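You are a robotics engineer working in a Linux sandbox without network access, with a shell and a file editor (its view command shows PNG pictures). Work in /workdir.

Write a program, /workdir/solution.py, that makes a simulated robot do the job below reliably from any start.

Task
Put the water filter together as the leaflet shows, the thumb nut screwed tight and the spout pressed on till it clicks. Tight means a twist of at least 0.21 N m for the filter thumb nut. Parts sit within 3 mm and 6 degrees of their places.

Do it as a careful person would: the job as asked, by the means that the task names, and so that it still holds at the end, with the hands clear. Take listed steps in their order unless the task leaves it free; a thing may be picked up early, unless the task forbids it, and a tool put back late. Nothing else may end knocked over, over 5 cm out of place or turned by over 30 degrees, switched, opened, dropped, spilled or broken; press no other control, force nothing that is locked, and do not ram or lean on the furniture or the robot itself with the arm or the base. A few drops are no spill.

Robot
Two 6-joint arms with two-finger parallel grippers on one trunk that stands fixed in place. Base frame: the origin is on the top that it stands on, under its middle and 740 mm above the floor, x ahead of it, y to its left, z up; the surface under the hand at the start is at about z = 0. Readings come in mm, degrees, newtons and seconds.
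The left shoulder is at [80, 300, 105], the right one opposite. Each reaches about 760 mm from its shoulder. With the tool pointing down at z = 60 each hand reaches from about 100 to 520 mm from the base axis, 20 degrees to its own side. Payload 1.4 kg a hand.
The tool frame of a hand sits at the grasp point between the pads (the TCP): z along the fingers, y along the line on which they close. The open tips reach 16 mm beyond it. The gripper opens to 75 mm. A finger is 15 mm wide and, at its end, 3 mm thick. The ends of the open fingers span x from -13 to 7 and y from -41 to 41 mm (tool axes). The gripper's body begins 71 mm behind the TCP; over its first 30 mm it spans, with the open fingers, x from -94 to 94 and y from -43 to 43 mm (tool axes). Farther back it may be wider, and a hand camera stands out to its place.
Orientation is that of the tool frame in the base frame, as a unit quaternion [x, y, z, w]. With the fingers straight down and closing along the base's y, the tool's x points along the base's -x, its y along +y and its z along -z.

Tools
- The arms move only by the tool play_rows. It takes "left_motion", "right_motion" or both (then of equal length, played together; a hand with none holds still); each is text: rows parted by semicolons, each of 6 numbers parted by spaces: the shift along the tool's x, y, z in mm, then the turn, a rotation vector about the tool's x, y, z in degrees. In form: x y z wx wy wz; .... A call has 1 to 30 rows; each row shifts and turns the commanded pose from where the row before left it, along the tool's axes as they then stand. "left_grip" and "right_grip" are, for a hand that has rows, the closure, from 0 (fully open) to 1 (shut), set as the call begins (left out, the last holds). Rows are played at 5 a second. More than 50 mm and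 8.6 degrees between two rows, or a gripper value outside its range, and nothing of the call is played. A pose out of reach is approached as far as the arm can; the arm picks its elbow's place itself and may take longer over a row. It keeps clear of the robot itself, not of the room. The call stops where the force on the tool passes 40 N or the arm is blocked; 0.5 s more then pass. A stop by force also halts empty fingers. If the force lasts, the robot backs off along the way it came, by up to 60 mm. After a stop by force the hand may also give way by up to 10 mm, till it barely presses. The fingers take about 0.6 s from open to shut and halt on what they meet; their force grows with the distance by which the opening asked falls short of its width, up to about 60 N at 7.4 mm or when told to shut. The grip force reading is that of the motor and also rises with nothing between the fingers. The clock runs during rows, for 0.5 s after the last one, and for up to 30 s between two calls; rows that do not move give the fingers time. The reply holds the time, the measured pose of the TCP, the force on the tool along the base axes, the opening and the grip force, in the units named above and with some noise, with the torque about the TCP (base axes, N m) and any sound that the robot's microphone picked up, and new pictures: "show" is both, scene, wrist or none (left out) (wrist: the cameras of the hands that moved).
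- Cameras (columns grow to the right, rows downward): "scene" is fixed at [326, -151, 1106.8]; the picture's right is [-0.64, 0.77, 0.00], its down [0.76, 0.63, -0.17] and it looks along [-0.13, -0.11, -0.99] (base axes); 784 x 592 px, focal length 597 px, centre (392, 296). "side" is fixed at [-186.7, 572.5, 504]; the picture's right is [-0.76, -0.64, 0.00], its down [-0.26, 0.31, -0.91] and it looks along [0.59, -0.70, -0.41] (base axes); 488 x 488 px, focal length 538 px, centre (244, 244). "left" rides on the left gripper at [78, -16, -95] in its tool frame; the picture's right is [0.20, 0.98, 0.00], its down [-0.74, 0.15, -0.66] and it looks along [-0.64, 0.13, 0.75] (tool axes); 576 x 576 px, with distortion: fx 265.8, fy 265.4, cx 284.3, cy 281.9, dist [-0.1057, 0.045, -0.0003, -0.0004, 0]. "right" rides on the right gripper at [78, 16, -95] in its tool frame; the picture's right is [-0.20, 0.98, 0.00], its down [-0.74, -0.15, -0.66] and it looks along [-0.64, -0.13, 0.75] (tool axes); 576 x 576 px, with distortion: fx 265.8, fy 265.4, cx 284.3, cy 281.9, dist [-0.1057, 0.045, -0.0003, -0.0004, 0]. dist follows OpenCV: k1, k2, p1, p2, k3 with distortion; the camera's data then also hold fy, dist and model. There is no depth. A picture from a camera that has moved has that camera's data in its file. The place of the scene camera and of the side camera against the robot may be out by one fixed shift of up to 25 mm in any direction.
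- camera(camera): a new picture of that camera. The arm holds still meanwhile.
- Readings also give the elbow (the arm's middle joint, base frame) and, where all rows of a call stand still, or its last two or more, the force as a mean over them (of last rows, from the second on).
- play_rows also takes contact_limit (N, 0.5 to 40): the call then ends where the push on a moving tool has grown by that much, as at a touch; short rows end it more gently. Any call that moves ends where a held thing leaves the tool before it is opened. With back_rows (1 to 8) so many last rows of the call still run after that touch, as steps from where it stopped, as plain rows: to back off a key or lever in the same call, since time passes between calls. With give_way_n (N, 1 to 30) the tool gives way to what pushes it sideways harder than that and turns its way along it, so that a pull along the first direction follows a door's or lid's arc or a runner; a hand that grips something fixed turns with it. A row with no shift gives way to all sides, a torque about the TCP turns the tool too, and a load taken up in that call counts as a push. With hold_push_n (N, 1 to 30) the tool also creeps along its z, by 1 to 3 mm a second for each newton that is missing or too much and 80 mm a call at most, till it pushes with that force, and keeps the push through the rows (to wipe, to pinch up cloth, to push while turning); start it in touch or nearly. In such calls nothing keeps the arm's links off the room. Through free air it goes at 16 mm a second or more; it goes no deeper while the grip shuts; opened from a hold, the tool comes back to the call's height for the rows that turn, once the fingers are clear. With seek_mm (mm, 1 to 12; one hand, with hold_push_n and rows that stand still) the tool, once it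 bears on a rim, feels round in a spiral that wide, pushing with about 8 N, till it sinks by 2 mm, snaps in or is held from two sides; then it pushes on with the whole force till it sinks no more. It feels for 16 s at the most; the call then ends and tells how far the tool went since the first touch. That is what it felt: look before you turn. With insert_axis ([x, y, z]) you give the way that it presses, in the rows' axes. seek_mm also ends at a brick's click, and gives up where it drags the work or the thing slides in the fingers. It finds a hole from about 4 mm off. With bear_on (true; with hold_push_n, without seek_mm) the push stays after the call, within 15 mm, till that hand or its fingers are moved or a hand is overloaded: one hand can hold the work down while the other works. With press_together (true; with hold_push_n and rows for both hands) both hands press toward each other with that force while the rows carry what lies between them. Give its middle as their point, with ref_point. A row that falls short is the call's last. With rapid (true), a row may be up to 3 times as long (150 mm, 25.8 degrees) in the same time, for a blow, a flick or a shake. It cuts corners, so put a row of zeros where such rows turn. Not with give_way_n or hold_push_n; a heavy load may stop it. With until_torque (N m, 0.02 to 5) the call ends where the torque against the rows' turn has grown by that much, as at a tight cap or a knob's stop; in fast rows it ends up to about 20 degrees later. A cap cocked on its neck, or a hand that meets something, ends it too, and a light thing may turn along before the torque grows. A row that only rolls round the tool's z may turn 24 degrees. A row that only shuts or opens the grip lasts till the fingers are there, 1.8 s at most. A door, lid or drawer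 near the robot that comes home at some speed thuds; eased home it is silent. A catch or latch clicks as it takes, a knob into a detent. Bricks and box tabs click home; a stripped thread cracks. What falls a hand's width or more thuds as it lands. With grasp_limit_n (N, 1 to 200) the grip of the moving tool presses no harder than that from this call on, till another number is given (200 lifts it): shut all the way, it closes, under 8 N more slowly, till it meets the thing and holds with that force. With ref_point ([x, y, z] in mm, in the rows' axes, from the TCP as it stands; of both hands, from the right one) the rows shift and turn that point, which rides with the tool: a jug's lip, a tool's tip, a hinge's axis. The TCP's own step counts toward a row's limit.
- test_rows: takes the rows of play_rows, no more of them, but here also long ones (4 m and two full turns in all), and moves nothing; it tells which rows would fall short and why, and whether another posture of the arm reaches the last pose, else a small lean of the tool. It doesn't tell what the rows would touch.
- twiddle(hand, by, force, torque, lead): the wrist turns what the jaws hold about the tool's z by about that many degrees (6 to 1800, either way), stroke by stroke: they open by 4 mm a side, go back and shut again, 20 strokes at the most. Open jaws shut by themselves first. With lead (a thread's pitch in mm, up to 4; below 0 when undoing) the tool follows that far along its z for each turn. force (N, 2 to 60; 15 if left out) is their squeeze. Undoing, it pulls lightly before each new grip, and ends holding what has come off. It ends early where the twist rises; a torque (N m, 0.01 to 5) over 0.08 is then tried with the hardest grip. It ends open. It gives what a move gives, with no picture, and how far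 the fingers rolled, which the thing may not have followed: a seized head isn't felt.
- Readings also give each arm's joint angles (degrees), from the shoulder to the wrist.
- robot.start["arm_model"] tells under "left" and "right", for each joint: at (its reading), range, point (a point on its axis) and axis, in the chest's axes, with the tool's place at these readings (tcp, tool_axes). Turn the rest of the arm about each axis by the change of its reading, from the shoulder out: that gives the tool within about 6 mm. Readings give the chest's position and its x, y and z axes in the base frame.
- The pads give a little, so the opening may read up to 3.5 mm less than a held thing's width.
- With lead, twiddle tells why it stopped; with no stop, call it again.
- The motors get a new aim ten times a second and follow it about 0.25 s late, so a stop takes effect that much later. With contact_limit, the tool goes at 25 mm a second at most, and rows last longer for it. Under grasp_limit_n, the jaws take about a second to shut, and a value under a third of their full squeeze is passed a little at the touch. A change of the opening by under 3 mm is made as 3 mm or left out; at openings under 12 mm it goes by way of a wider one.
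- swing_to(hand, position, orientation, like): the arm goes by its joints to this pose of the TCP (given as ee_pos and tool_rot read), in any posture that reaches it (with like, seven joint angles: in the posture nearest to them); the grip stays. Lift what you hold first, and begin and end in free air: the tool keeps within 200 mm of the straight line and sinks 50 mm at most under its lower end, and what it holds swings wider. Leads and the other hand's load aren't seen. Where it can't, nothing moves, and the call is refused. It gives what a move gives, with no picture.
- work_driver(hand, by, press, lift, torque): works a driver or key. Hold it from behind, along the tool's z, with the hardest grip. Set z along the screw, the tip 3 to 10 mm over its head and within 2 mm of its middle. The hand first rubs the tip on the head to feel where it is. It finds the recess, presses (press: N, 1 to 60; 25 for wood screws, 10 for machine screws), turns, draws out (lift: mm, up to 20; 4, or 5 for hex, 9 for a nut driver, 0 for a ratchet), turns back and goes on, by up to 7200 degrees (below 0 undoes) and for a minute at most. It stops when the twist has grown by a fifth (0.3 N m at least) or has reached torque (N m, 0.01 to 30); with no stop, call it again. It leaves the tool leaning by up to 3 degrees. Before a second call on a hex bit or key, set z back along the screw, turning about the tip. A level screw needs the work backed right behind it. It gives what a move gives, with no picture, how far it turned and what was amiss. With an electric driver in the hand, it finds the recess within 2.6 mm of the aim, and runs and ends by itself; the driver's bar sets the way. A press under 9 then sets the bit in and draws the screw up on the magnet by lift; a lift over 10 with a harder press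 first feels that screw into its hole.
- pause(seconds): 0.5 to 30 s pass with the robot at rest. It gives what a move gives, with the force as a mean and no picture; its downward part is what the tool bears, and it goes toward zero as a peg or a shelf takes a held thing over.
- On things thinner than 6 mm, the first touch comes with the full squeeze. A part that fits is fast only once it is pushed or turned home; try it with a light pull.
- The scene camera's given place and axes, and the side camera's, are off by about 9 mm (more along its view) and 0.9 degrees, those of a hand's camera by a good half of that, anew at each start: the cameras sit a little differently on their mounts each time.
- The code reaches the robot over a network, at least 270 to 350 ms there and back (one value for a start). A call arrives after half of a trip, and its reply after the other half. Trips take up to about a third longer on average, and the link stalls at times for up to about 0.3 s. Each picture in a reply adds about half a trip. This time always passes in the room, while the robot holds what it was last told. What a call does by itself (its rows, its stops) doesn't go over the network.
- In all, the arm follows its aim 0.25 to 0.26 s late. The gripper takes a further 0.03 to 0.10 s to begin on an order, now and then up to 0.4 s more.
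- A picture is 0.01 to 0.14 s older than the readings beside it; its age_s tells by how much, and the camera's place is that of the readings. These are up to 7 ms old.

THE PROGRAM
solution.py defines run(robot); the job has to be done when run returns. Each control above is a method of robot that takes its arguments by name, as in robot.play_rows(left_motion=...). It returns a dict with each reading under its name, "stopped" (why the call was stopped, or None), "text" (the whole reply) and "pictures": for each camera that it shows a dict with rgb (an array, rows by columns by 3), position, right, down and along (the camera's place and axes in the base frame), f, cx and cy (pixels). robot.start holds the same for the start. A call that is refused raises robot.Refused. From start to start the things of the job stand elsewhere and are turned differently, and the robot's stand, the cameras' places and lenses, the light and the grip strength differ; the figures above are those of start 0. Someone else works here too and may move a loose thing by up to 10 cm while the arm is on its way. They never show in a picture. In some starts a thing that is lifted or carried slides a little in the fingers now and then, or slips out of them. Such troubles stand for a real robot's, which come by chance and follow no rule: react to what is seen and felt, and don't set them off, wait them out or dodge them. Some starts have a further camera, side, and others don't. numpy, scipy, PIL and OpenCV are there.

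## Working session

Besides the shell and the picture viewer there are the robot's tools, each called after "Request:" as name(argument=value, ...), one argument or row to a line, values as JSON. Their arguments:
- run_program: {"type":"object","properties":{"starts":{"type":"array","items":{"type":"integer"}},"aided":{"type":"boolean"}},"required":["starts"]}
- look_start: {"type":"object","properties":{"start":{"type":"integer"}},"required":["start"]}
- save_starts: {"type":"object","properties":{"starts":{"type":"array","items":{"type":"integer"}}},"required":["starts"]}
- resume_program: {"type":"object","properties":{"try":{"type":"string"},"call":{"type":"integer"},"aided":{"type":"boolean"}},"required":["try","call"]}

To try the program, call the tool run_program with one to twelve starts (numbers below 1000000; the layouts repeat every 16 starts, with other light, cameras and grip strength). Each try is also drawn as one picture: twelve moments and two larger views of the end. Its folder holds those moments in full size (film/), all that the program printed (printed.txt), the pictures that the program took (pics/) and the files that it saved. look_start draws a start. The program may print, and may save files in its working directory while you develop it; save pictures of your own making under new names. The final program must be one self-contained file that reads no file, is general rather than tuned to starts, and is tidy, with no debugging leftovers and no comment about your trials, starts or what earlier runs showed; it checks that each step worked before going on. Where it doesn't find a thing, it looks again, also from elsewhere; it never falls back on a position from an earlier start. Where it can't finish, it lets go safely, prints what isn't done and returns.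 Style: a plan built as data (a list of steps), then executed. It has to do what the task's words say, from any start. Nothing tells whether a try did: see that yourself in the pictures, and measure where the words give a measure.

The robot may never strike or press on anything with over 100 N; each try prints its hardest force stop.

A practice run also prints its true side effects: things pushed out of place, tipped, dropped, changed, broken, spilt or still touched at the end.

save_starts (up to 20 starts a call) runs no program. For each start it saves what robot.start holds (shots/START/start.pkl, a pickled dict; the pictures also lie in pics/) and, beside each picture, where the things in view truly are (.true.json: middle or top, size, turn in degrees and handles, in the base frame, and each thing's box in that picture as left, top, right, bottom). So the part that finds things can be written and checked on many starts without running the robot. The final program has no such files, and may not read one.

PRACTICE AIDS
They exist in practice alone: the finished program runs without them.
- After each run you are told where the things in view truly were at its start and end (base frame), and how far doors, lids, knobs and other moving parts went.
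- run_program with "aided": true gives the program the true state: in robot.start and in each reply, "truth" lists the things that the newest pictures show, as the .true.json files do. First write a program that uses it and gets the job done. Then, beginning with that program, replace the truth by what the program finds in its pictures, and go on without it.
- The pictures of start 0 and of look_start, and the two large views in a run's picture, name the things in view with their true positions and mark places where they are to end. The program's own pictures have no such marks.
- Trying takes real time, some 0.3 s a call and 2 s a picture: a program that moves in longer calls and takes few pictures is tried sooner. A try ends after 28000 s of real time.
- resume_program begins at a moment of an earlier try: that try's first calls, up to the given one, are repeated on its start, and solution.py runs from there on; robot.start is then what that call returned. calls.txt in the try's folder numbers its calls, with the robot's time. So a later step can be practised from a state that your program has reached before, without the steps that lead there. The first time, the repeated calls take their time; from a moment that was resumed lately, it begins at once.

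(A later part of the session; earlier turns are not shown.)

```bash
cd /workdir; python3 -c "
import json,glob
for s in range(16):
    print('--- start',s)
    d={}
    for f in glob.glob(f'shots/{s}/pics/*.true.json'):
        for t in json.load(open(f))['things']:
            d[(t['name'],tuple(t['centre']))]=t
    for k in sorted(d):
        t=d[k]
        print('  ',t['name'],t['centre'],t.get('size'),t.get('yaw'),t.get('foot_top_z'))
    import pickle
    st=pickle.load(open(f'shots/{s}/start.pkl','rb'))
    print('   L',st['left_ee_pos'],'R',st['right_ee_pos'],list(st['pictures']), st['pictures']['scene']['position'], st['pictures']['scene']['f'],st['chest position'])
"
```

```text
--- start 0
   carbon cartridge [380.0, -540.0, 21.0] [44.0, 44.0, 30.0] -90.0 [6.0, 36.0]
   cartridge tray [330.0, -540.0, 9.0] [230.0, 270.0, 18.0] -90.0 [0.0, 18.0]
   filter base [348.0, -243.0, 82.0] [150.0, 100.0, 164.0] -57.0 [0.0, 164.0]
   filter lid [296.0, 70.0, 14.0] [59.0, 59.0, 16.0] -89.0 [6.0, 22.0]
   filter sleeve [380.0, 127.0, 64.0] [56.0, 56.0, 116.0] -89.0 [6.0, 122.0]
   filter spout [360.0, 12.0, 66.0] [53.0, 17.0, 120.0] -179.0 [6.0, 126.0]
   filter thumb nut [222.0, 14.0, 16.0] [32.0, 30.0, 20.0] -89.0 [6.0, 26.0]
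   housing tray [296.0, 70.0, 10.0] [230.0, 270.0, 20.0] -89.0 [0.0, 20.0]
   mineral cartridge [380.0, -472.0, 21.0] [44.0, 44.0, 30.0] -90.0 [6.0, 36.0]
   resin cartridge [380.0, -608.0, 21.0] [44.0, 44.0, 30.0] -90.0 [6.0, 36.0]
   seal ring [220.0, 124.0, 15.0] [56.0, 56.0, 4.0] -89.0 [13.0, 17.0]
   small washing tub [315.0, -780.0, 45.0] [190.0, 300.0, 90.0] -90.0 [0.0, 90.0]
   small yellow t-shirt [326.0, -788.0, 36.0] None None None
   strainer disc [260.0, -608.0, 17.0] [44.0, 44.0, 7.0] -90.0 [13.0, 20.0]
   strainer disc [260.0, -540.0, 17.0] [44.0, 44.0, 7.0] -90.0 [13.0, 20.0]
   strainer disc [260.0, -472.0, 17.0] [44.0, 44.0, 7.0] -90.0 [13.0, 20.0]
   L [399.2, 291.9, 113.0] R [187.8, -628.2, 114.2] ['scene', 'right', 'left', 'side'] [ 326.  -151.  1106.8] 596.7 [-0.1, -0.0, 105.1]
--- start 1
   carbon cartridge [380.0, -490.0, 21.0] [44.0, 44.0, 30.0] -90.0 [6.0, 36.0]
   cartridge tray [330.0, -490.0, 9.0] [230.0, 270.0, 18.0] -90.0 [0.0, 18.0]
   filter base [333.0, -204.0, 82.0] [150.0, 100.0, 164.0] 96.0 [0.0, 164.0]
   filter lid [315.0, 131.0, 14.0] [59.0, 59.0, 16.0] -82.0 [6.0, 22.0]
   filter sleeve [392.0, 197.0, 64.0] [56.0, 56.0, 116.0] -82.0 [6.0, 122.0]
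   filter spout [385.0, 80.0, 66.0] [53.0, 17.0, 120.0] -172.0 [6.0, 126.0]
   filter thumb nut [249.0, 66.0, 16.0] [32.0, 30.0, 20.0] -82.0 [6.0, 26.0]
   housing tray [315.0, 131.0, 10.0] [230.0, 270.0, 20.0] -82.0 [0.0, 20.0]
   mineral cartridge [380.0, -422.0, 21.0] [44.0, 44.0, 30.0] -90.0 [6.0, 36.0]
   resin cartridge [380.0, -558.0, 21.0] [44.0, 44.0, 30.0] -90.0 [6.0, 36.0]
   seal ring [234.0, 175.0, 15.0] [56.0, 56.0, 4.0] -82.0 [13.0, 17.0]
   small washing tub [315.0, -730.0, 45.0] [190.0, 300.0, 90.0] -90.0 [0.0, 90.0]
   small yellow t-shirt [326.0, -738.0, 36.0] None None None
   strainer disc [260.0, -558.0, 17.0] [44.0, 44.0, 7.0] -90.0 [13.0, 20.0]
   strainer disc [260.0, -490.0, 17.0] [44.0, 44.0, 7.0] -90.0 [13.0, 20.0]
   strainer disc [260.0, -422.0, 17.0] [44.0, 44.0, 7.0] -90.0 [13.0, 20.0]
   L [399.0, 292.6, 115.0] R [188.2, -629.0, 116.3] ['scene', 'right', 'left', 'side'] [  -2.    65.6 1021.8] 637.4 [-0.1, -0.0, 104.9]
--- start 2
   carbon cartridge [380.0, -490.0, 21.0] [44.0, 44.0, 30.0] -90.0 [6.0, 36.0]
   cartridge tray [330.0, -490.0, 9.0] [230.0, 270.0, 18.0] -90.0 [0.0, 18.0]
   filter base [298.0, -250.0, 82.0] [150.0, 100.0, 164.0] -25.0 [0.0, 164.0]
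   filter lid [288.0, 93.0, 14.0] [59.0, 59.0, 16.0] -89.0 [6.0, 22.0]
   filter sleeve [372.0, 149.0, 64.0] [56.0, 56.0, 116.0] -89.0 [6.0, 122.0]
   filter spout [351.0, 34.0, 66.0] [53.0, 17.0, 120.0] -179.0 [6.0, 126.0]
   filter thumb nut [214.0, 38.0, 16.0] [32.0, 30.0, 20.0] -89.0 [6.0, 26.0]
   housing tray [288.0, 93.0, 10.0] [230.0, 270.0, 20.0] -89.0 [0.0, 20.0]
   mineral cartridge [380.0, -422.0, 21.0] [44.0, 44.0, 30.0] -90.0 [6.0, 36.0]
   resin cartridge [380.0, -558.0, 21.0] [44.0, 44.0, 30.0] -90.0 [6.0, 36.0]
   seal ring [212.0, 147.0, 15.0] [56.0, 56.0, 4.0] -89.0 [13.0, 17.0]
   small washing tub [305.0, -745.0, 45.0] [190.0, 300.0, 90.0] -84.0 [0.0, 90.0]
   small yellow t-shirt [318.0, -749.0, 35.0] None None None
   strainer disc [260.0, -558.0, 17.0] [44.0, 44.0, 7.0] -90.0 [13.0, 20.0]
   strainer disc [260.0, -490.0, 17.0] [44.0, 44.0, 7.0] -90.0 [13.0, 20.0]
   strainer disc [260.0, -422.0, 17.0] [44.0, 44.0, 7.0] -90.0 [13.0, 20.0]
   L [399.2, 292.6, 114.5] R [188.4, -628.6, 115.8] ['scene', 'right', 'left', 'side'] [ -49.    31.3 1028. ] 632.8 [-0.1, -0.1, 105.1]
--- start 3
   carbon cartridge [380.0, -240.0, 21.0] [44.0, 44.0, 30.0] -90.0 [6.0, 36.0]
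   cartridge tray [330.0, -240.0, 9.0] [230.0, 270.0, 18.0] -90.0 [0.0, 18.0]
   filter base [326.0, 80.0, 82.0] [150.0, 100.0, 164.0] 178.0 [0.0, 164.0]
   filter leaflet [569.0, 158.0, 133.0] [420.0, 193.0, 265.0] -90.0 [0.0, 265.0]
   filter lid [291.0, 384.0, 14.0] [59.0, 59.0, 16.0] -76.0 [6.0, 22.0]
   filter sleeve [361.0, 457.0, 64.0] [56.0, 56.0, 116.0] -76.0 [6.0, 122.0]
   filter spout [366.0, 340.0, 66.0] [53.0, 17.0, 120.0] -166.0 [6.0, 126.0]
   filter thumb nut [231.0, 313.0, 16.0] [32.0, 30.0, 20.0] -76.0 [6.0, 26.0]
   housing tray [291.0, 384.0, 10.0] [230.0, 270.0, 20.0] -76.0 [0.0, 20.0]
   mineral cartridge [380.0, -172.0, 21.0] [44.0, 44.0, 30.0] -90.0 [6.0, 36.0]
   resin cartridge [380.0, -308.0, 21.0] [44.0, 44.0, 30.0] -90.0 [6.0, 36.0]
   seal ring [206.0, 420.0, 15.0] [56.0, 56.0, 4.0] -76.0 [13.0, 17.0]
   small yellow t-shirt [326.0, -488.0, 36.0] None None None
   strainer disc [260.0, -308.0, 17.0] [44.0, 44.0, 7.0] -90.0 [13.0, 20.0]
   strainer disc [260.0, -240.0, 17.0] [44.0, 44.0, 7.0] -90.0 [13.0, 20.0]
   strainer disc [260.0, -172.0, 17.0] [44.0, 44.0, 7.0] -90.0 [13.0, 20.0]
   L [397.8, 292.2, 115.1] R [399.6, -293.1, 121.7] ['scene', 'right', 'left', 'side'] [ 329.     5.8 1063.3] 658.3 [-0.0, -0.2, 105.1]
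--- start 4
   carbon cartridge [330.0, -540.0, 21.0] [44.0, 44.0, 30.0] -90.0 [6.0, 36.0]
   cartridge tray [280.0, -540.0, 9.0] [230.0, 270.0, 18.0] -90.0 [0.0, 18.0]
   filter base [285.0, -258.0, 82.0] [150.0, 100.0, 164.0] -4.0 [0.0, 164.0]
   filter leaflet [535.0, -339.0, 133.0] [420.0, 193.0, 265.0] -88.0 [0.0, 265.0]
   filter lid [225.0, 79.0, 14.0] [59.0, 59.0, 16.0] -73.0 [6.0, 22.0]
   filter sleeve [291.0, 156.0, 64.0] [56.0, 56.0, 116.0] -73.0 [6.0, 122.0]
   filter spout [303.0, 40.0, 66.0] [53.0, 17.0, 120.0] -163.0 [6.0, 126.0]
   filter thumb nut [170.0, 4.0, 16.0] [32.0, 30.0, 20.0] -73.0 [6.0, 26.0]
   housing tray [225.0, 79.0, 10.0] [230.0, 270.0, 20.0] -73.0 [0.0, 20.0]
   mineral cartridge [330.0, -472.0, 21.0] [44.0, 44.0, 30.0] -90.0 [6.0, 36.0]
   resin cartridge [330.0, -608.0, 21.0] [44.0, 44.0, 30.0] -90.0 [6.0, 36.0]
   seal ring [138.0, 109.0, 15.0] [56.0, 56.0, 4.0] -73.0 [13.0, 17.0]
   strainer disc [210.0, -608.0, 17.0] [44.0, 44.0, 7.0] -90.0 [13.0, 20.0]
   strainer disc [210.0, -540.0, 17.0] [44.0, 44.0, 7.0] -90.0 [13.0, 20.0]
   strainer disc [210.0, -472.0, 17.0] [44.0, 44.0, 7.0] -90.0 [13.0, 20.0]
   L [399.0, 292.7, 114.0] R [399.3, -293.4, 121.6] ['scene', 'right', 'left', 'side'] [-159.9 -143.6 1042.7] 611.0 [-0.1, -0.1, 105.0]
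--- start 5
   carbon cartridge [330.0, -490.0, 21.0] [44.0, 44.0, 30.0] -90.0 [6.0, 36.0]
   cartridge tray [280.0, -490.0, 9.0] [230.0, 270.0, 18.0] -90.0 [0.0, 18.0]
   filter base [300.0, -262.0, 82.0] [150.0, 100.0, 164.0] -20.0 [0.0, 164.0]
   filter lid [274.0, 139.0, 14.0] [59.0, 59.0, 16.0] -82.0 [6.0, 22.0]
   filter sleeve [351.0, 204.0, 64.0] [56.0, 56.0, 116.0] -82.0 [6.0, 122.0]
   filter spout [344.0, 88.0, 66.0] [53.0, 17.0, 120.0] -172.0 [6.0, 126.0]
   filter thumb nut [207.0, 74.0, 16.0] [32.0, 30.0, 20.0] -82.0 [6.0, 26.0]
   housing tray [274.0, 139.0, 10.0] [230.0, 270.0, 20.0] -82.0 [0.0, 20.0]
   mineral cartridge [330.0, -422.0, 21.0] [44.0, 44.0, 30.0] -90.0 [6.0, 36.0]
   resin cartridge [330.0, -558.0, 21.0] [44.0, 44.0, 30.0] -90.0 [6.0, 36.0]
   seal ring [192.0, 183.0, 15.0] [56.0, 56.0, 4.0] -82.0 [13.0, 17.0]
   small washing tub [265.0, -730.0, 45.0] [190.0, 300.0, 90.0] -90.0 [0.0, 90.0]
   small yellow t-shirt [276.0, -738.0, 36.0] None None None
   strainer disc [210.0, -558.0, 17.0] [44.0, 44.0, 7.0] -90.0 [13.0, 20.0]
   strainer disc [210.0, -490.0, 17.0] [44.0, 44.0, 7.0] -90.0 [13.0, 20.0]
   strainer disc [210.0, -422.0, 17.0] [44.0, 44.0, 7.0] -90.0 [13.0, 20.0]
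   L [400.2, 292.1, 114.7] R [186.7, -628.2, 116.5] ['scene', 'right', 'left', 'side'] [ 374.8 -256.9 1086.6] 635.5 [0.0, 0.0, 105.0]
--- start 6
   carbon cartridge [380.0, -540.0, 21.0] [44.0, 44.0, 30.0] -90.0 [6.0, 36.0]
   cartridge tray [330.0, -540.0, 9.0] [230.0, 270.0, 18.0] -90.0 [0.0, 18.0]
   filter base [347.0, -240.0, 82.0] [150.0, 100.0, 164.0] -119.0 [0.0, 164.0]
   filter lid [285.0, 84.0, 14.0] [59.0, 59.0, 16.0] -74.0 [6.0, 22.0]
   filter sleeve [351.0, 161.0, 64.0] [56.0, 56.0, 116.0] -74.0 [6.0, 122.0]
   filter spout [362.0, 44.0, 66.0] [53.0, 17.0, 120.0] -164.0 [6.0, 126.0]
   filter thumb nut [228.0, 10.0, 16.0] [32.0, 30.0, 20.0] -74.0 [6.0, 26.0]
   housing tray [285.0, 84.0, 10.0] [230.0, 270.0, 20.0] -74.0 [0.0, 20.0]
   mineral cartridge [380.0, -472.0, 21.0] [44.0, 44.0, 30.0] -90.0 [6.0, 36.0]
   resin cartridge [380.0, -608.0, 21.0] [44.0, 44.0, 30.0] -90.0 [6.0, 36.0]
   seal ring [197.0, 116.0, 15.0] [56.0, 56.0, 4.0] -74.0 [13.0, 17.0]
   small washing tub [315.0, -780.0, 45.0] [190.0, 300.0, 90.0] -90.0 [0.0, 90.0]
   small yellow t-shirt [326.0, -788.0, 36.0] None None None
   strainer disc [260.0, -608.0, 17.0] [44.0, 44.0, 7.0] -90.0 [13.0, 20.0]
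   strainer disc [260.0, -540.0, 17.0] [44.0, 44.0, 7.0] -90.0 [13.0, 20.0]
   strainer disc [260.0, -472.0, 17.0] [44.0, 44.0, 7.0] -90.0 [13.0, 20.0]
   L [399.3, 292.7, 116.8] R [157.0, -537.1, 122.6] ['scene', 'right', 'left', 'side'] [ 333.4  -54.6 1102.5] 553.7 [0.0, -0.1, 105.0]
--- start 7
   carbon cartridge [380.0, -240.0, 21.0] [44.0, 44.0, 30.0] -90.0 [6.0, 36.0]
   cartridge tray [330.0, -240.0, 9.0] [230.0, 270.0, 18.0] -90.0 [0.0, 18.0]
   filter base [266.0, 103.0, 82.0] [150.0, 100.0, 164.0] 78.0 [0.0, 164.0]
   filter lid [311.0, 382.0, 14.0] [59.0, 59.0, 16.0] -96.0 [6.0, 22.0]
   filter sleeve [402.0, 427.0, 64.0] [56.0, 56.0, 116.0] -96.0 [6.0, 122.0]
   filter spout [366.0, 315.0, 66.0] [53.0, 17.0, 120.0] 174.0 [6.0, 126.0]
   filter thumb nut [230.0, 335.0, 16.0] [32.0, 30.0, 20.0] -96.0 [6.0, 26.0]
   housing tray [311.0, 382.0, 10.0] [230.0, 270.0, 20.0] -96.0 [0.0, 20.0]
   mineral cartridge [380.0, -172.0, 21.0] [44.0, 44.0, 30.0] -90.0 [6.0, 36.0]
   resin cartridge [380.0, -308.0, 21.0] [44.0, 44.0, 30.0] -90.0 [6.0, 36.0]
   seal ring [243.0, 445.0, 15.0] [56.0, 56.0, 4.0] -96.0 [13.0, 17.0]
   small washing tub [315.0, -480.0, 45.0] [190.0, 300.0, 90.0] -90.0 [0.0, 90.0]
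   small yellow t-shirt [326.0, -488.0, 36.0] None None None
   strainer disc [260.0, -308.0, 17.0] [44.0, 44.0, 7.0] -90.0 [13.0, 20.0]
   strainer disc [260.0, -240.0, 17.0] [44.0, 44.0, 7.0] -90.0 [13.0, 20.0]
   strainer disc [260.0, -172.0, 17.0] [44.0, 44.0, 7.0] -90.0 [13.0, 20.0]
   L [399.5, 291.2, 115.8] R [400.2, -293.0, 122.3] ['scene', 'right', 'left', 'side'] [ 342.   -94.5 1039.3] 639.1 [-0.1, -0.1, 105.0]
--- start 8
   carbon cartridge [380.0, -540.0, 21.0] [44.0, 44.0, 30.0] -90.0 [6.0, 36.0]
   cartridge tray [330.0, -540.0, 9.0] [230.0, 270.0, 18.0] -90.0 [0.0, 18.0]
   filter base [356.0, -237.0, 82.0] [150.0, 100.0, 164.0] -90.0 [0.0, 164.0]
   filter lid [317.0, 77.0, 14.0] [59.0, 59.0, 16.0] -95.0 [6.0, 22.0]
   filter sleeve [406.0, 125.0, 64.0] [56.0, 56.0, 116.0] -95.0 [6.0, 122.0]
   filter spout [374.0, 12.0, 66.0] [53.0, 17.0, 120.0] 175.0 [6.0, 126.0]
   filter thumb nut [238.0, 28.0, 16.0] [32.0, 30.0, 20.0] -95.0 [6.0, 26.0]
   housing tray [317.0, 77.0, 10.0] [230.0, 270.0, 20.0] -95.0 [0.0, 20.0]
   mineral cartridge [380.0, -472.0, 21.0] [44.0, 44.0, 30.0] -90.0 [6.0, 36.0]
   resin cartridge [380.0, -608.0, 21.0] [44.0, 44.0, 30.0] -90.0 [6.0, 36.0]
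   seal ring [247.0, 138.0, 15.0] [56.0, 56.0, 4.0] -95.0 [13.0, 17.0]
   small washing tub [315.0, -780.0, 45.0] [190.0, 300.0, 90.0] -90.0 [0.0, 90.0]
   small yellow t-shirt [326.0, -788.0, 36.0] None None None
   strainer disc [260.0, -608.0, 17.0] [44.0, 44.0, 7.0] -90.0 [13.0, 20.0]
   strainer disc [260.0, -540.0, 17.0] [44.0, 44.0, 7.0] -90.0 [13.0, 20.0]
   strainer disc [260.0, -472.0, 17.0] [44.0, 44.0, 7.0] -90.0 [13.0, 20.0]
   L [397.5, 292.7, 115.9] R [187.8, -627.8, 116.3] ['scene', 'right', 'left', 'side'] [  22.1  115.2 1039. ] 657.5 [-0.1, -0.0, 105.2]
--- start 9
   carbon cartridge [330.0, -490.0, 21.0] [44.0, 44.0, 30.0] -90.0 [6.0, 36.0]
   cartridge tray [280.0, -490.0, 9.0] [230.0, 270.0, 18.0] -90.0 [0.0, 18.0]
   filter base [305.0, -233.0, 82.0] [150.0, 100.0, 164.0] 83.0 [0.0, 164.0]
   filter lid [240.0, 99.0, 14.0] [59.0, 59.0, 16.0] -82.0 [6.0, 22.0]
   filter sleeve [316.0, 166.0, 64.0] [56.0, 56.0, 116.0] -82.0 [6.0, 122.0]
   filter spout [311.0, 49.0, 66.0] [53.0, 17.0, 120.0] -172.0 [6.0, 126.0]
   filter thumb nut [174.0, 34.0, 16.0] [32.0, 30.0, 20.0] -82.0 [6.0, 26.0]
   housing tray [240.0, 99.0, 10.0] [230.0, 270.0, 20.0] -82.0 [0.0, 20.0]
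   mineral cartridge [330.0, -422.0, 21.0] [44.0, 44.0, 30.0] -90.0 [6.0, 36.0]
   resin cartridge [330.0, -558.0, 21.0] [44.0, 44.0, 30.0] -90.0 [6.0, 36.0]
   seal ring [158.0, 142.0, 15.0] [56.0, 56.0, 4.0] -82.0 [13.0, 17.0]
   small washing tub [265.0, -730.0, 45.0] [190.0, 300.0, 90.0] -90.0 [0.0, 90.0]
   small yellow t-shirt [276.0, -738.0, 36.0] None None None
   strainer disc [210.0, -558.0, 17.0] [44.0, 44.0, 7.0] -90.0 [13.0, 20.0]
   strainer disc [210.0, -490.0, 17.0] [44.0, 44.0, 7.0] -90.0 [13.0, 20.0]
   strainer disc [210.0, -422.0, 17.0] [44.0, 44.0, 7.0] -90.0 [13.0, 20.0]
   L [396.8, 292.0, 116.1] R [157.4, -536.9, 123.2] ['scene', 'right', 'left', 'side'] [ 103.9  103.1 1050.3] 596.0 [0.1, -0.1, 105.2]
--- start 10
   carbon cartridge [330.0, -490.0, 21.0] [44.0, 44.0, 30.0] -90.0 [6.0, 36.0]
   cartridge tray [280.0, -490.0, 9.0] [230.0, 270.0, 18.0] -90.0 [0.0, 18.0]
   filter base [277.0, -211.0, 82.0] [150.0, 100.0, 164.0] -43.0 [0.0, 164.0]
   filter lid [267.0, 101.0, 14.0] [59.0, 59.0, 16.0] -93.0 [6.0, 22.0]
   filter sleeve [355.0, 152.0, 64.0] [56.0, 56.0, 116.0] -93.0 [6.0, 122.0]
   filter spout [327.0, 38.0, 66.0] [53.0, 17.0, 120.0] 177.0 [6.0, 126.0]
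   filter thumb nut [190.0, 50.0, 16.0] [32.0, 30.0, 20.0] -93.0 [6.0, 26.0]
   housing tray [267.0, 101.0, 10.0] [230.0, 270.0, 20.0] -93.0 [0.0, 20.0]
   mineral cartridge [330.0, -422.0, 21.0] [44.0, 44.0, 30.0] -90.0 [6.0, 36.0]
   resin cartridge [330.0, -558.0, 21.0] [44.0, 44.0, 30.0] -90.0 [6.0, 36.0]
   seal ring [195.0, 160.0, 15.0] [56.0, 56.0, 4.0] -93.0 [13.0, 17.0]
   small washing tub [265.0, -730.0, 45.0] [190.0, 300.0, 90.0] -90.0 [0.0, 90.0]
   small yellow t-shirt [276.0, -738.0, 36.0] None None None
   strainer disc [210.0, -558.0, 17.0] [44.0, 44.0, 7.0] -90.0 [13.0, 20.0]
   strainer disc [210.0, -490.0, 17.0] [44.0, 44.0, 7.0] -90.0 [13.0, 20.0]
   strainer disc [210.0, -422.0, 17.0] [44.0, 44.0, 7.0] -90.0 [13.0, 20.0]
   L [396.9, 291.6, 108.9] R [157.1, -536.2, 127.6] ['scene', 'right', 'left', 'side'] [ 199.1  -35.7 1087.8] 519.9 [0.0, 0.1, 104.9]
--- start 11
   carbon cartridge [380.0, -440.0, 21.0] [44.0, 44.0, 30.0] -90.0 [6.0, 36.0]
   cartridge tray [330.0, -440.0, 9.0] [230.0, 270.0, 18.0] -90.0 [0.0, 18.0]
   filter base [382.0, -215.0, 82.0] [150.0, 100.0, 164.0] 82.0 [0.0, 164.0]
   filter leaflet [597.0, -111.0, 133.0] [420.0, 193.0, 265.0] -90.0 [0.0, 265.0]
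   filter lid [280.0, 173.0, 14.0] [59.0, 59.0, 16.0] -101.0 [6.0, 22.0]
   filter sleeve [374.0, 211.0, 64.0] [56.0, 56.0, 116.0] -101.0 [6.0, 122.0]
   filter spout [330.0, 102.0, 66.0] [53.0, 17.0, 120.0] 169.0 [6.0, 126.0]
   filter thumb nut [196.0, 133.0, 16.0] [32.0, 30.0, 20.0] -101.0 [6.0, 26.0]
   housing tray [280.0, 173.0, 10.0] [230.0, 270.0, 20.0] -101.0 [0.0, 20.0]
   mineral cartridge [380.0, -372.0, 21.0] [44.0, 44.0, 30.0] -90.0 [6.0, 36.0]
   resin cartridge [380.0, -508.0, 21.0] [44.0, 44.0, 30.0] -90.0 [6.0, 36.0]
   seal ring [217.0, 241.0, 15.0] [56.0, 56.0, 4.0] -101.0 [13.0, 17.0]
   small washing tub [315.0, -680.0, 45.0] [190.0, 300.0, 90.0] -90.0 [0.0, 90.0]
   strainer disc [260.0, -508.0, 17.0] [44.0, 44.0, 7.0] -90.0 [13.0, 20.0]
   strainer disc [260.0, -440.0, 17.0] [44.0, 44.0, 7.0] -90.0 [13.0, 20.0]
   strainer disc [260.0, -372.0, 17.0] [44.0, 44.0, 7.0] -90.0 [13.0, 20.0]
   L [399.7, 291.6, 118.0] R [400.1, -292.1, 124.2] ['scene', 'right', 'left', 'side'] [ 599.5 -291.9 1354.2] 813.3 [0.1, 0.1, 105.0]
--- start 12
   carbon cartridge [330.0, -490.0, 21.0] [44.0, 44.0, 30.0] -90.0 [6.0, 36.0]
   cartridge tray [280.0, -490.0, 9.0] [230.0, 270.0, 18.0] -90.0 [0.0, 18.0]
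   filter base [321.0, -191.0, 82.0] [150.0, 100.0, 164.0] 136.0 [0.0, 164.0]
   filter lid [251.0, 101.0, 14.0] [59.0, 59.0, 16.0] -103.0 [6.0, 22.0]
   filter sleeve [347.0, 135.0, 64.0] [56.0, 56.0, 116.0] -103.0 [6.0, 122.0]
   filter spout [298.0, 28.0, 66.0] [53.0, 17.0, 120.0] 167.0 [6.0, 126.0]
   filter thumb nut [166.0, 65.0, 16.0] [32.0, 30.0, 20.0] -103.0 [6.0, 26.0]
   housing tray [251.0, 101.0, 10.0] [230.0, 270.0, 20.0] -103.0 [0.0, 20.0]
   mineral cartridge [330.0, -422.0, 21.0] [44.0, 44.0, 30.0] -90.0 [6.0, 36.0]
   resin cartridge [330.0, -558.0, 21.0] [44.0, 44.0, 30.0] -90.0 [6.0, 36.0]
   seal ring [191.0, 172.0, 15.0] [56.0, 56.0, 4.0] -103.0 [13.0, 17.0]
   small washing tub [257.0, -736.0, 45.0] [190.0, 300.0, 90.0] -89.0 [0.0, 90.0]
   small yellow t-shirt [269.0, -742.0, 35.0] None None None
   strainer disc [210.0, -558.0, 17.0] [44.0, 44.0, 7.0] -90.0 [13.0, 20.0]
   strainer disc [210.0, -490.0, 17.0] [44.0, 44.0, 7.0] -90.0 [13.0, 20.0]
   strainer disc [210.0, -422.0, 17.0] [44.0, 44.0, 7.0] -90.0 [13.0, 20.0]
   L [399.1, 292.8, 115.0] R [187.3, -628.4, 117.6] ['scene', 'right', 'left', 'side'] [ -22.7  107.1 1039.9] 651.4 [-0.1, 0.1, 104.8]
--- start 13
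   carbon cartridge [380.0, -440.0, 21.0] [44.0, 44.0, 30.0] -90.0 [6.0, 36.0]
   cartridge tray [330.0, -440.0, 9.0] [230.0, 270.0, 18.0] -90.0 [0.0, 18.0]
   filter base [321.0, -220.0, 82.0] [150.0, 100.0, 164.0] -171.0 [0.0, 164.0]
   filter leaflet [588.0, -161.0, 133.0] [420.0, 193.0, 265.0] -92.0 [0.0, 265.0]
   filter lid [283.0, 145.0, 14.0] [59.0, 59.0, 16.0] -98.0 [6.0, 22.0]
   filter sleeve [375.0, 188.0, 64.0] [56.0, 56.0, 116.0] -98.0 [6.0, 122.0]
   filter spout [337.0, 77.0, 66.0] [53.0, 17.0, 120.0] 172.0 [6.0, 126.0]
   filter thumb nut [201.0, 101.0, 16.0] [32.0, 30.0, 20.0] -98.0 [6.0, 26.0]
   housing tray [283.0, 145.0, 10.0] [230.0, 270.0, 20.0] -98.0 [0.0, 20.0]
   mineral cartridge [380.0, -372.0, 21.0] [44.0, 44.0, 30.0] -90.0 [6.0, 36.0]
   resin cartridge [380.0, -508.0, 21.0] [44.0, 44.0, 30.0] -90.0 [6.0, 36.0]
   seal ring [217.0, 210.0, 15.0] [56.0, 56.0, 4.0] -98.0 [13.0, 17.0]
   small washing tub [315.0, -680.0, 45.0] [190.0, 300.0, 90.0] -90.0 [0.0, 90.0]
   strainer disc [260.0, -508.0, 17.0] [44.0, 44.0, 7.0] -90.0 [13.0, 20.0]
   strainer disc [260.0, -440.0, 17.0] [44.0, 44.0, 7.0] -90.0 [13.0, 20.0]
   strainer disc [260.0, -372.0, 17.0] [44.0, 44.0, 7.0] -90.0 [13.0, 20.0]
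   L [399.0, 293.1, 115.6] R [400.5, -292.8, 121.9] ['scene', 'right', 'left', 'side'] [ 616.9 -370.2 1334.5] 813.3 [0.0, 0.0, 104.9]
--- start 14
   carbon cartridge [330.0, -490.0, 21.0] [44.0, 44.0, 30.0] -90.0 [6.0, 36.0]
   cartridge tray [280.0, -490.0, 9.0] [230.0, 270.0, 18.0] -90.0 [0.0, 18.0]
   filter base [286.0, -193.0, 82.0] [150.0, 100.0, 164.0] -2.0 [0.0, 164.0]
   filter lid [224.0, 100.0, 14.0] [59.0, 59.0, 16.0] -95.0 [6.0, 22.0]
   filter sleeve [313.0, 148.0, 64.0] [56.0, 56.0, 116.0] -95.0 [6.0, 122.0]
   filter spout [281.0, 35.0, 66.0] [53.0, 17.0, 120.0] 175.0 [6.0, 126.0]
   filter thumb nut [144.0, 52.0, 16.0] [32.0, 30.0, 20.0] -95.0 [6.0, 26.0]
   housing tray [224.0, 100.0, 10.0] [230.0, 270.0, 20.0] -95.0 [0.0, 20.0]
   mineral cartridge [330.0, -422.0, 21.0] [44.0, 44.0, 30.0] -90.0 [6.0, 36.0]
   resin cartridge [330.0, -558.0, 21.0] [44.0, 44.0, 30.0] -90.0 [6.0, 36.0]
   seal ring [154.0, 161.0, 15.0] [56.0, 56.0, 4.0] -95.0 [13.0, 17.0]
   small washing tub [265.0, -730.0, 45.0] [190.0, 300.0, 90.0] -90.0 [0.0, 90.0]
   small yellow t-shirt [276.0, -738.0, 36.0] None None None
   strainer disc [210.0, -558.0, 17.0] [44.0, 44.0, 7.0] -90.0 [13.0, 20.0]
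   strainer disc [210.0, -490.0, 17.0] [44.0, 44.0, 7.0] -90.0 [13.0, 20.0]
   strainer disc [210.0, -422.0, 17.0] [44.0, 44.0, 7.0] -90.0 [13.0, 20.0]
   L [398.2, 292.6, 116.8] R [158.6, -537.1, 123.1] ['scene', 'right', 'left', 'side'] [ 533.9 -197.  1026.2] 654.2 [0.1, -0.0, 105.2]
--- start 15
   carbon cartridge [380.0, -240.0, 21.0] [44.0, 44.0, 30.0] -90.0 [6.0, 36.0]
   cartridge tray [330.0, -240.0, 9.0] [230.0, 270.0, 18.0] -90.0 [0.0, 18.0]
   filter base [356.0, 71.0, 82.0] [150.0, 100.0, 164.0] 15.0 [0.0, 164.0]
   filter lid [267.0, 356.0, 14.0] [59.0, 59.0, 16.0] -90.0 [6.0, 22.0]
   filter sleeve [351.0, 411.0, 64.0] [56.0, 56.0, 116.0] -90.0 [6.0, 122.0]
   filter spout [329.0, 296.0, 66.0] [53.0, 17.0, 120.0] -180.0 [6.0, 126.0]
   filter thumb nut [192.0, 301.0, 16.0] [32.0, 30.0, 20.0] -90.0 [6.0, 26.0]
   housing tray [267.0, 356.0, 10.0] [230.0, 270.0, 20.0] -90.0 [0.0, 20.0]
   mineral cartridge [380.0, -172.0, 21.0] [44.0, 44.0, 30.0] -90.0 [6.0, 36.0]
   resin cartridge [380.0, -308.0, 21.0] [44.0, 44.0, 30.0] -90.0 [6.0, 36.0]
   seal ring [191.0, 411.0, 15.0] [56.0, 56.0, 4.0] -90.0 [13.0, 17.0]
   small washing tub [315.0, -480.0, 45.0] [190.0, 300.0, 90.0] -90.0 [0.0, 90.0]
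   small yellow t-shirt [326.0, -488.0, 36.0] None None None
   strainer disc [260.0, -308.0, 17.0] [44.0, 44.0, 7.0] -90.0 [13.0, 20.0]
   strainer disc [260.0, -240.0, 17.0] [44.0, 44.0, 7.0] -90.0 [13.0, 20.0]
   strainer disc [260.0, -172.0, 17.0] [44.0, 44.0, 7.0] -90.0 [13.0, 20.0]
   L [398.0, 292.4, 128.0] R [399.8, -291.7, 125.1] ['scene', 'right', 'left', 'side'] [ 260.2  428.6 1341.7] 759.2 [-0.0, -0.0, 105.0]
```

```bash
cd /workdir; mkdir -p v; python3 -c "
from PIL import Image
for g in range(4):
    im=Image.new('RGB',(784*2,592*2))
    for i in range(4):
        im.paste(Image.open(f'shots/{g*4+i}/pics/000_scene.png'),((i%2)*784,(i//2)*592))
    im.save(f'v/scenes{g}.png')
"
```

```text
(no output)
```

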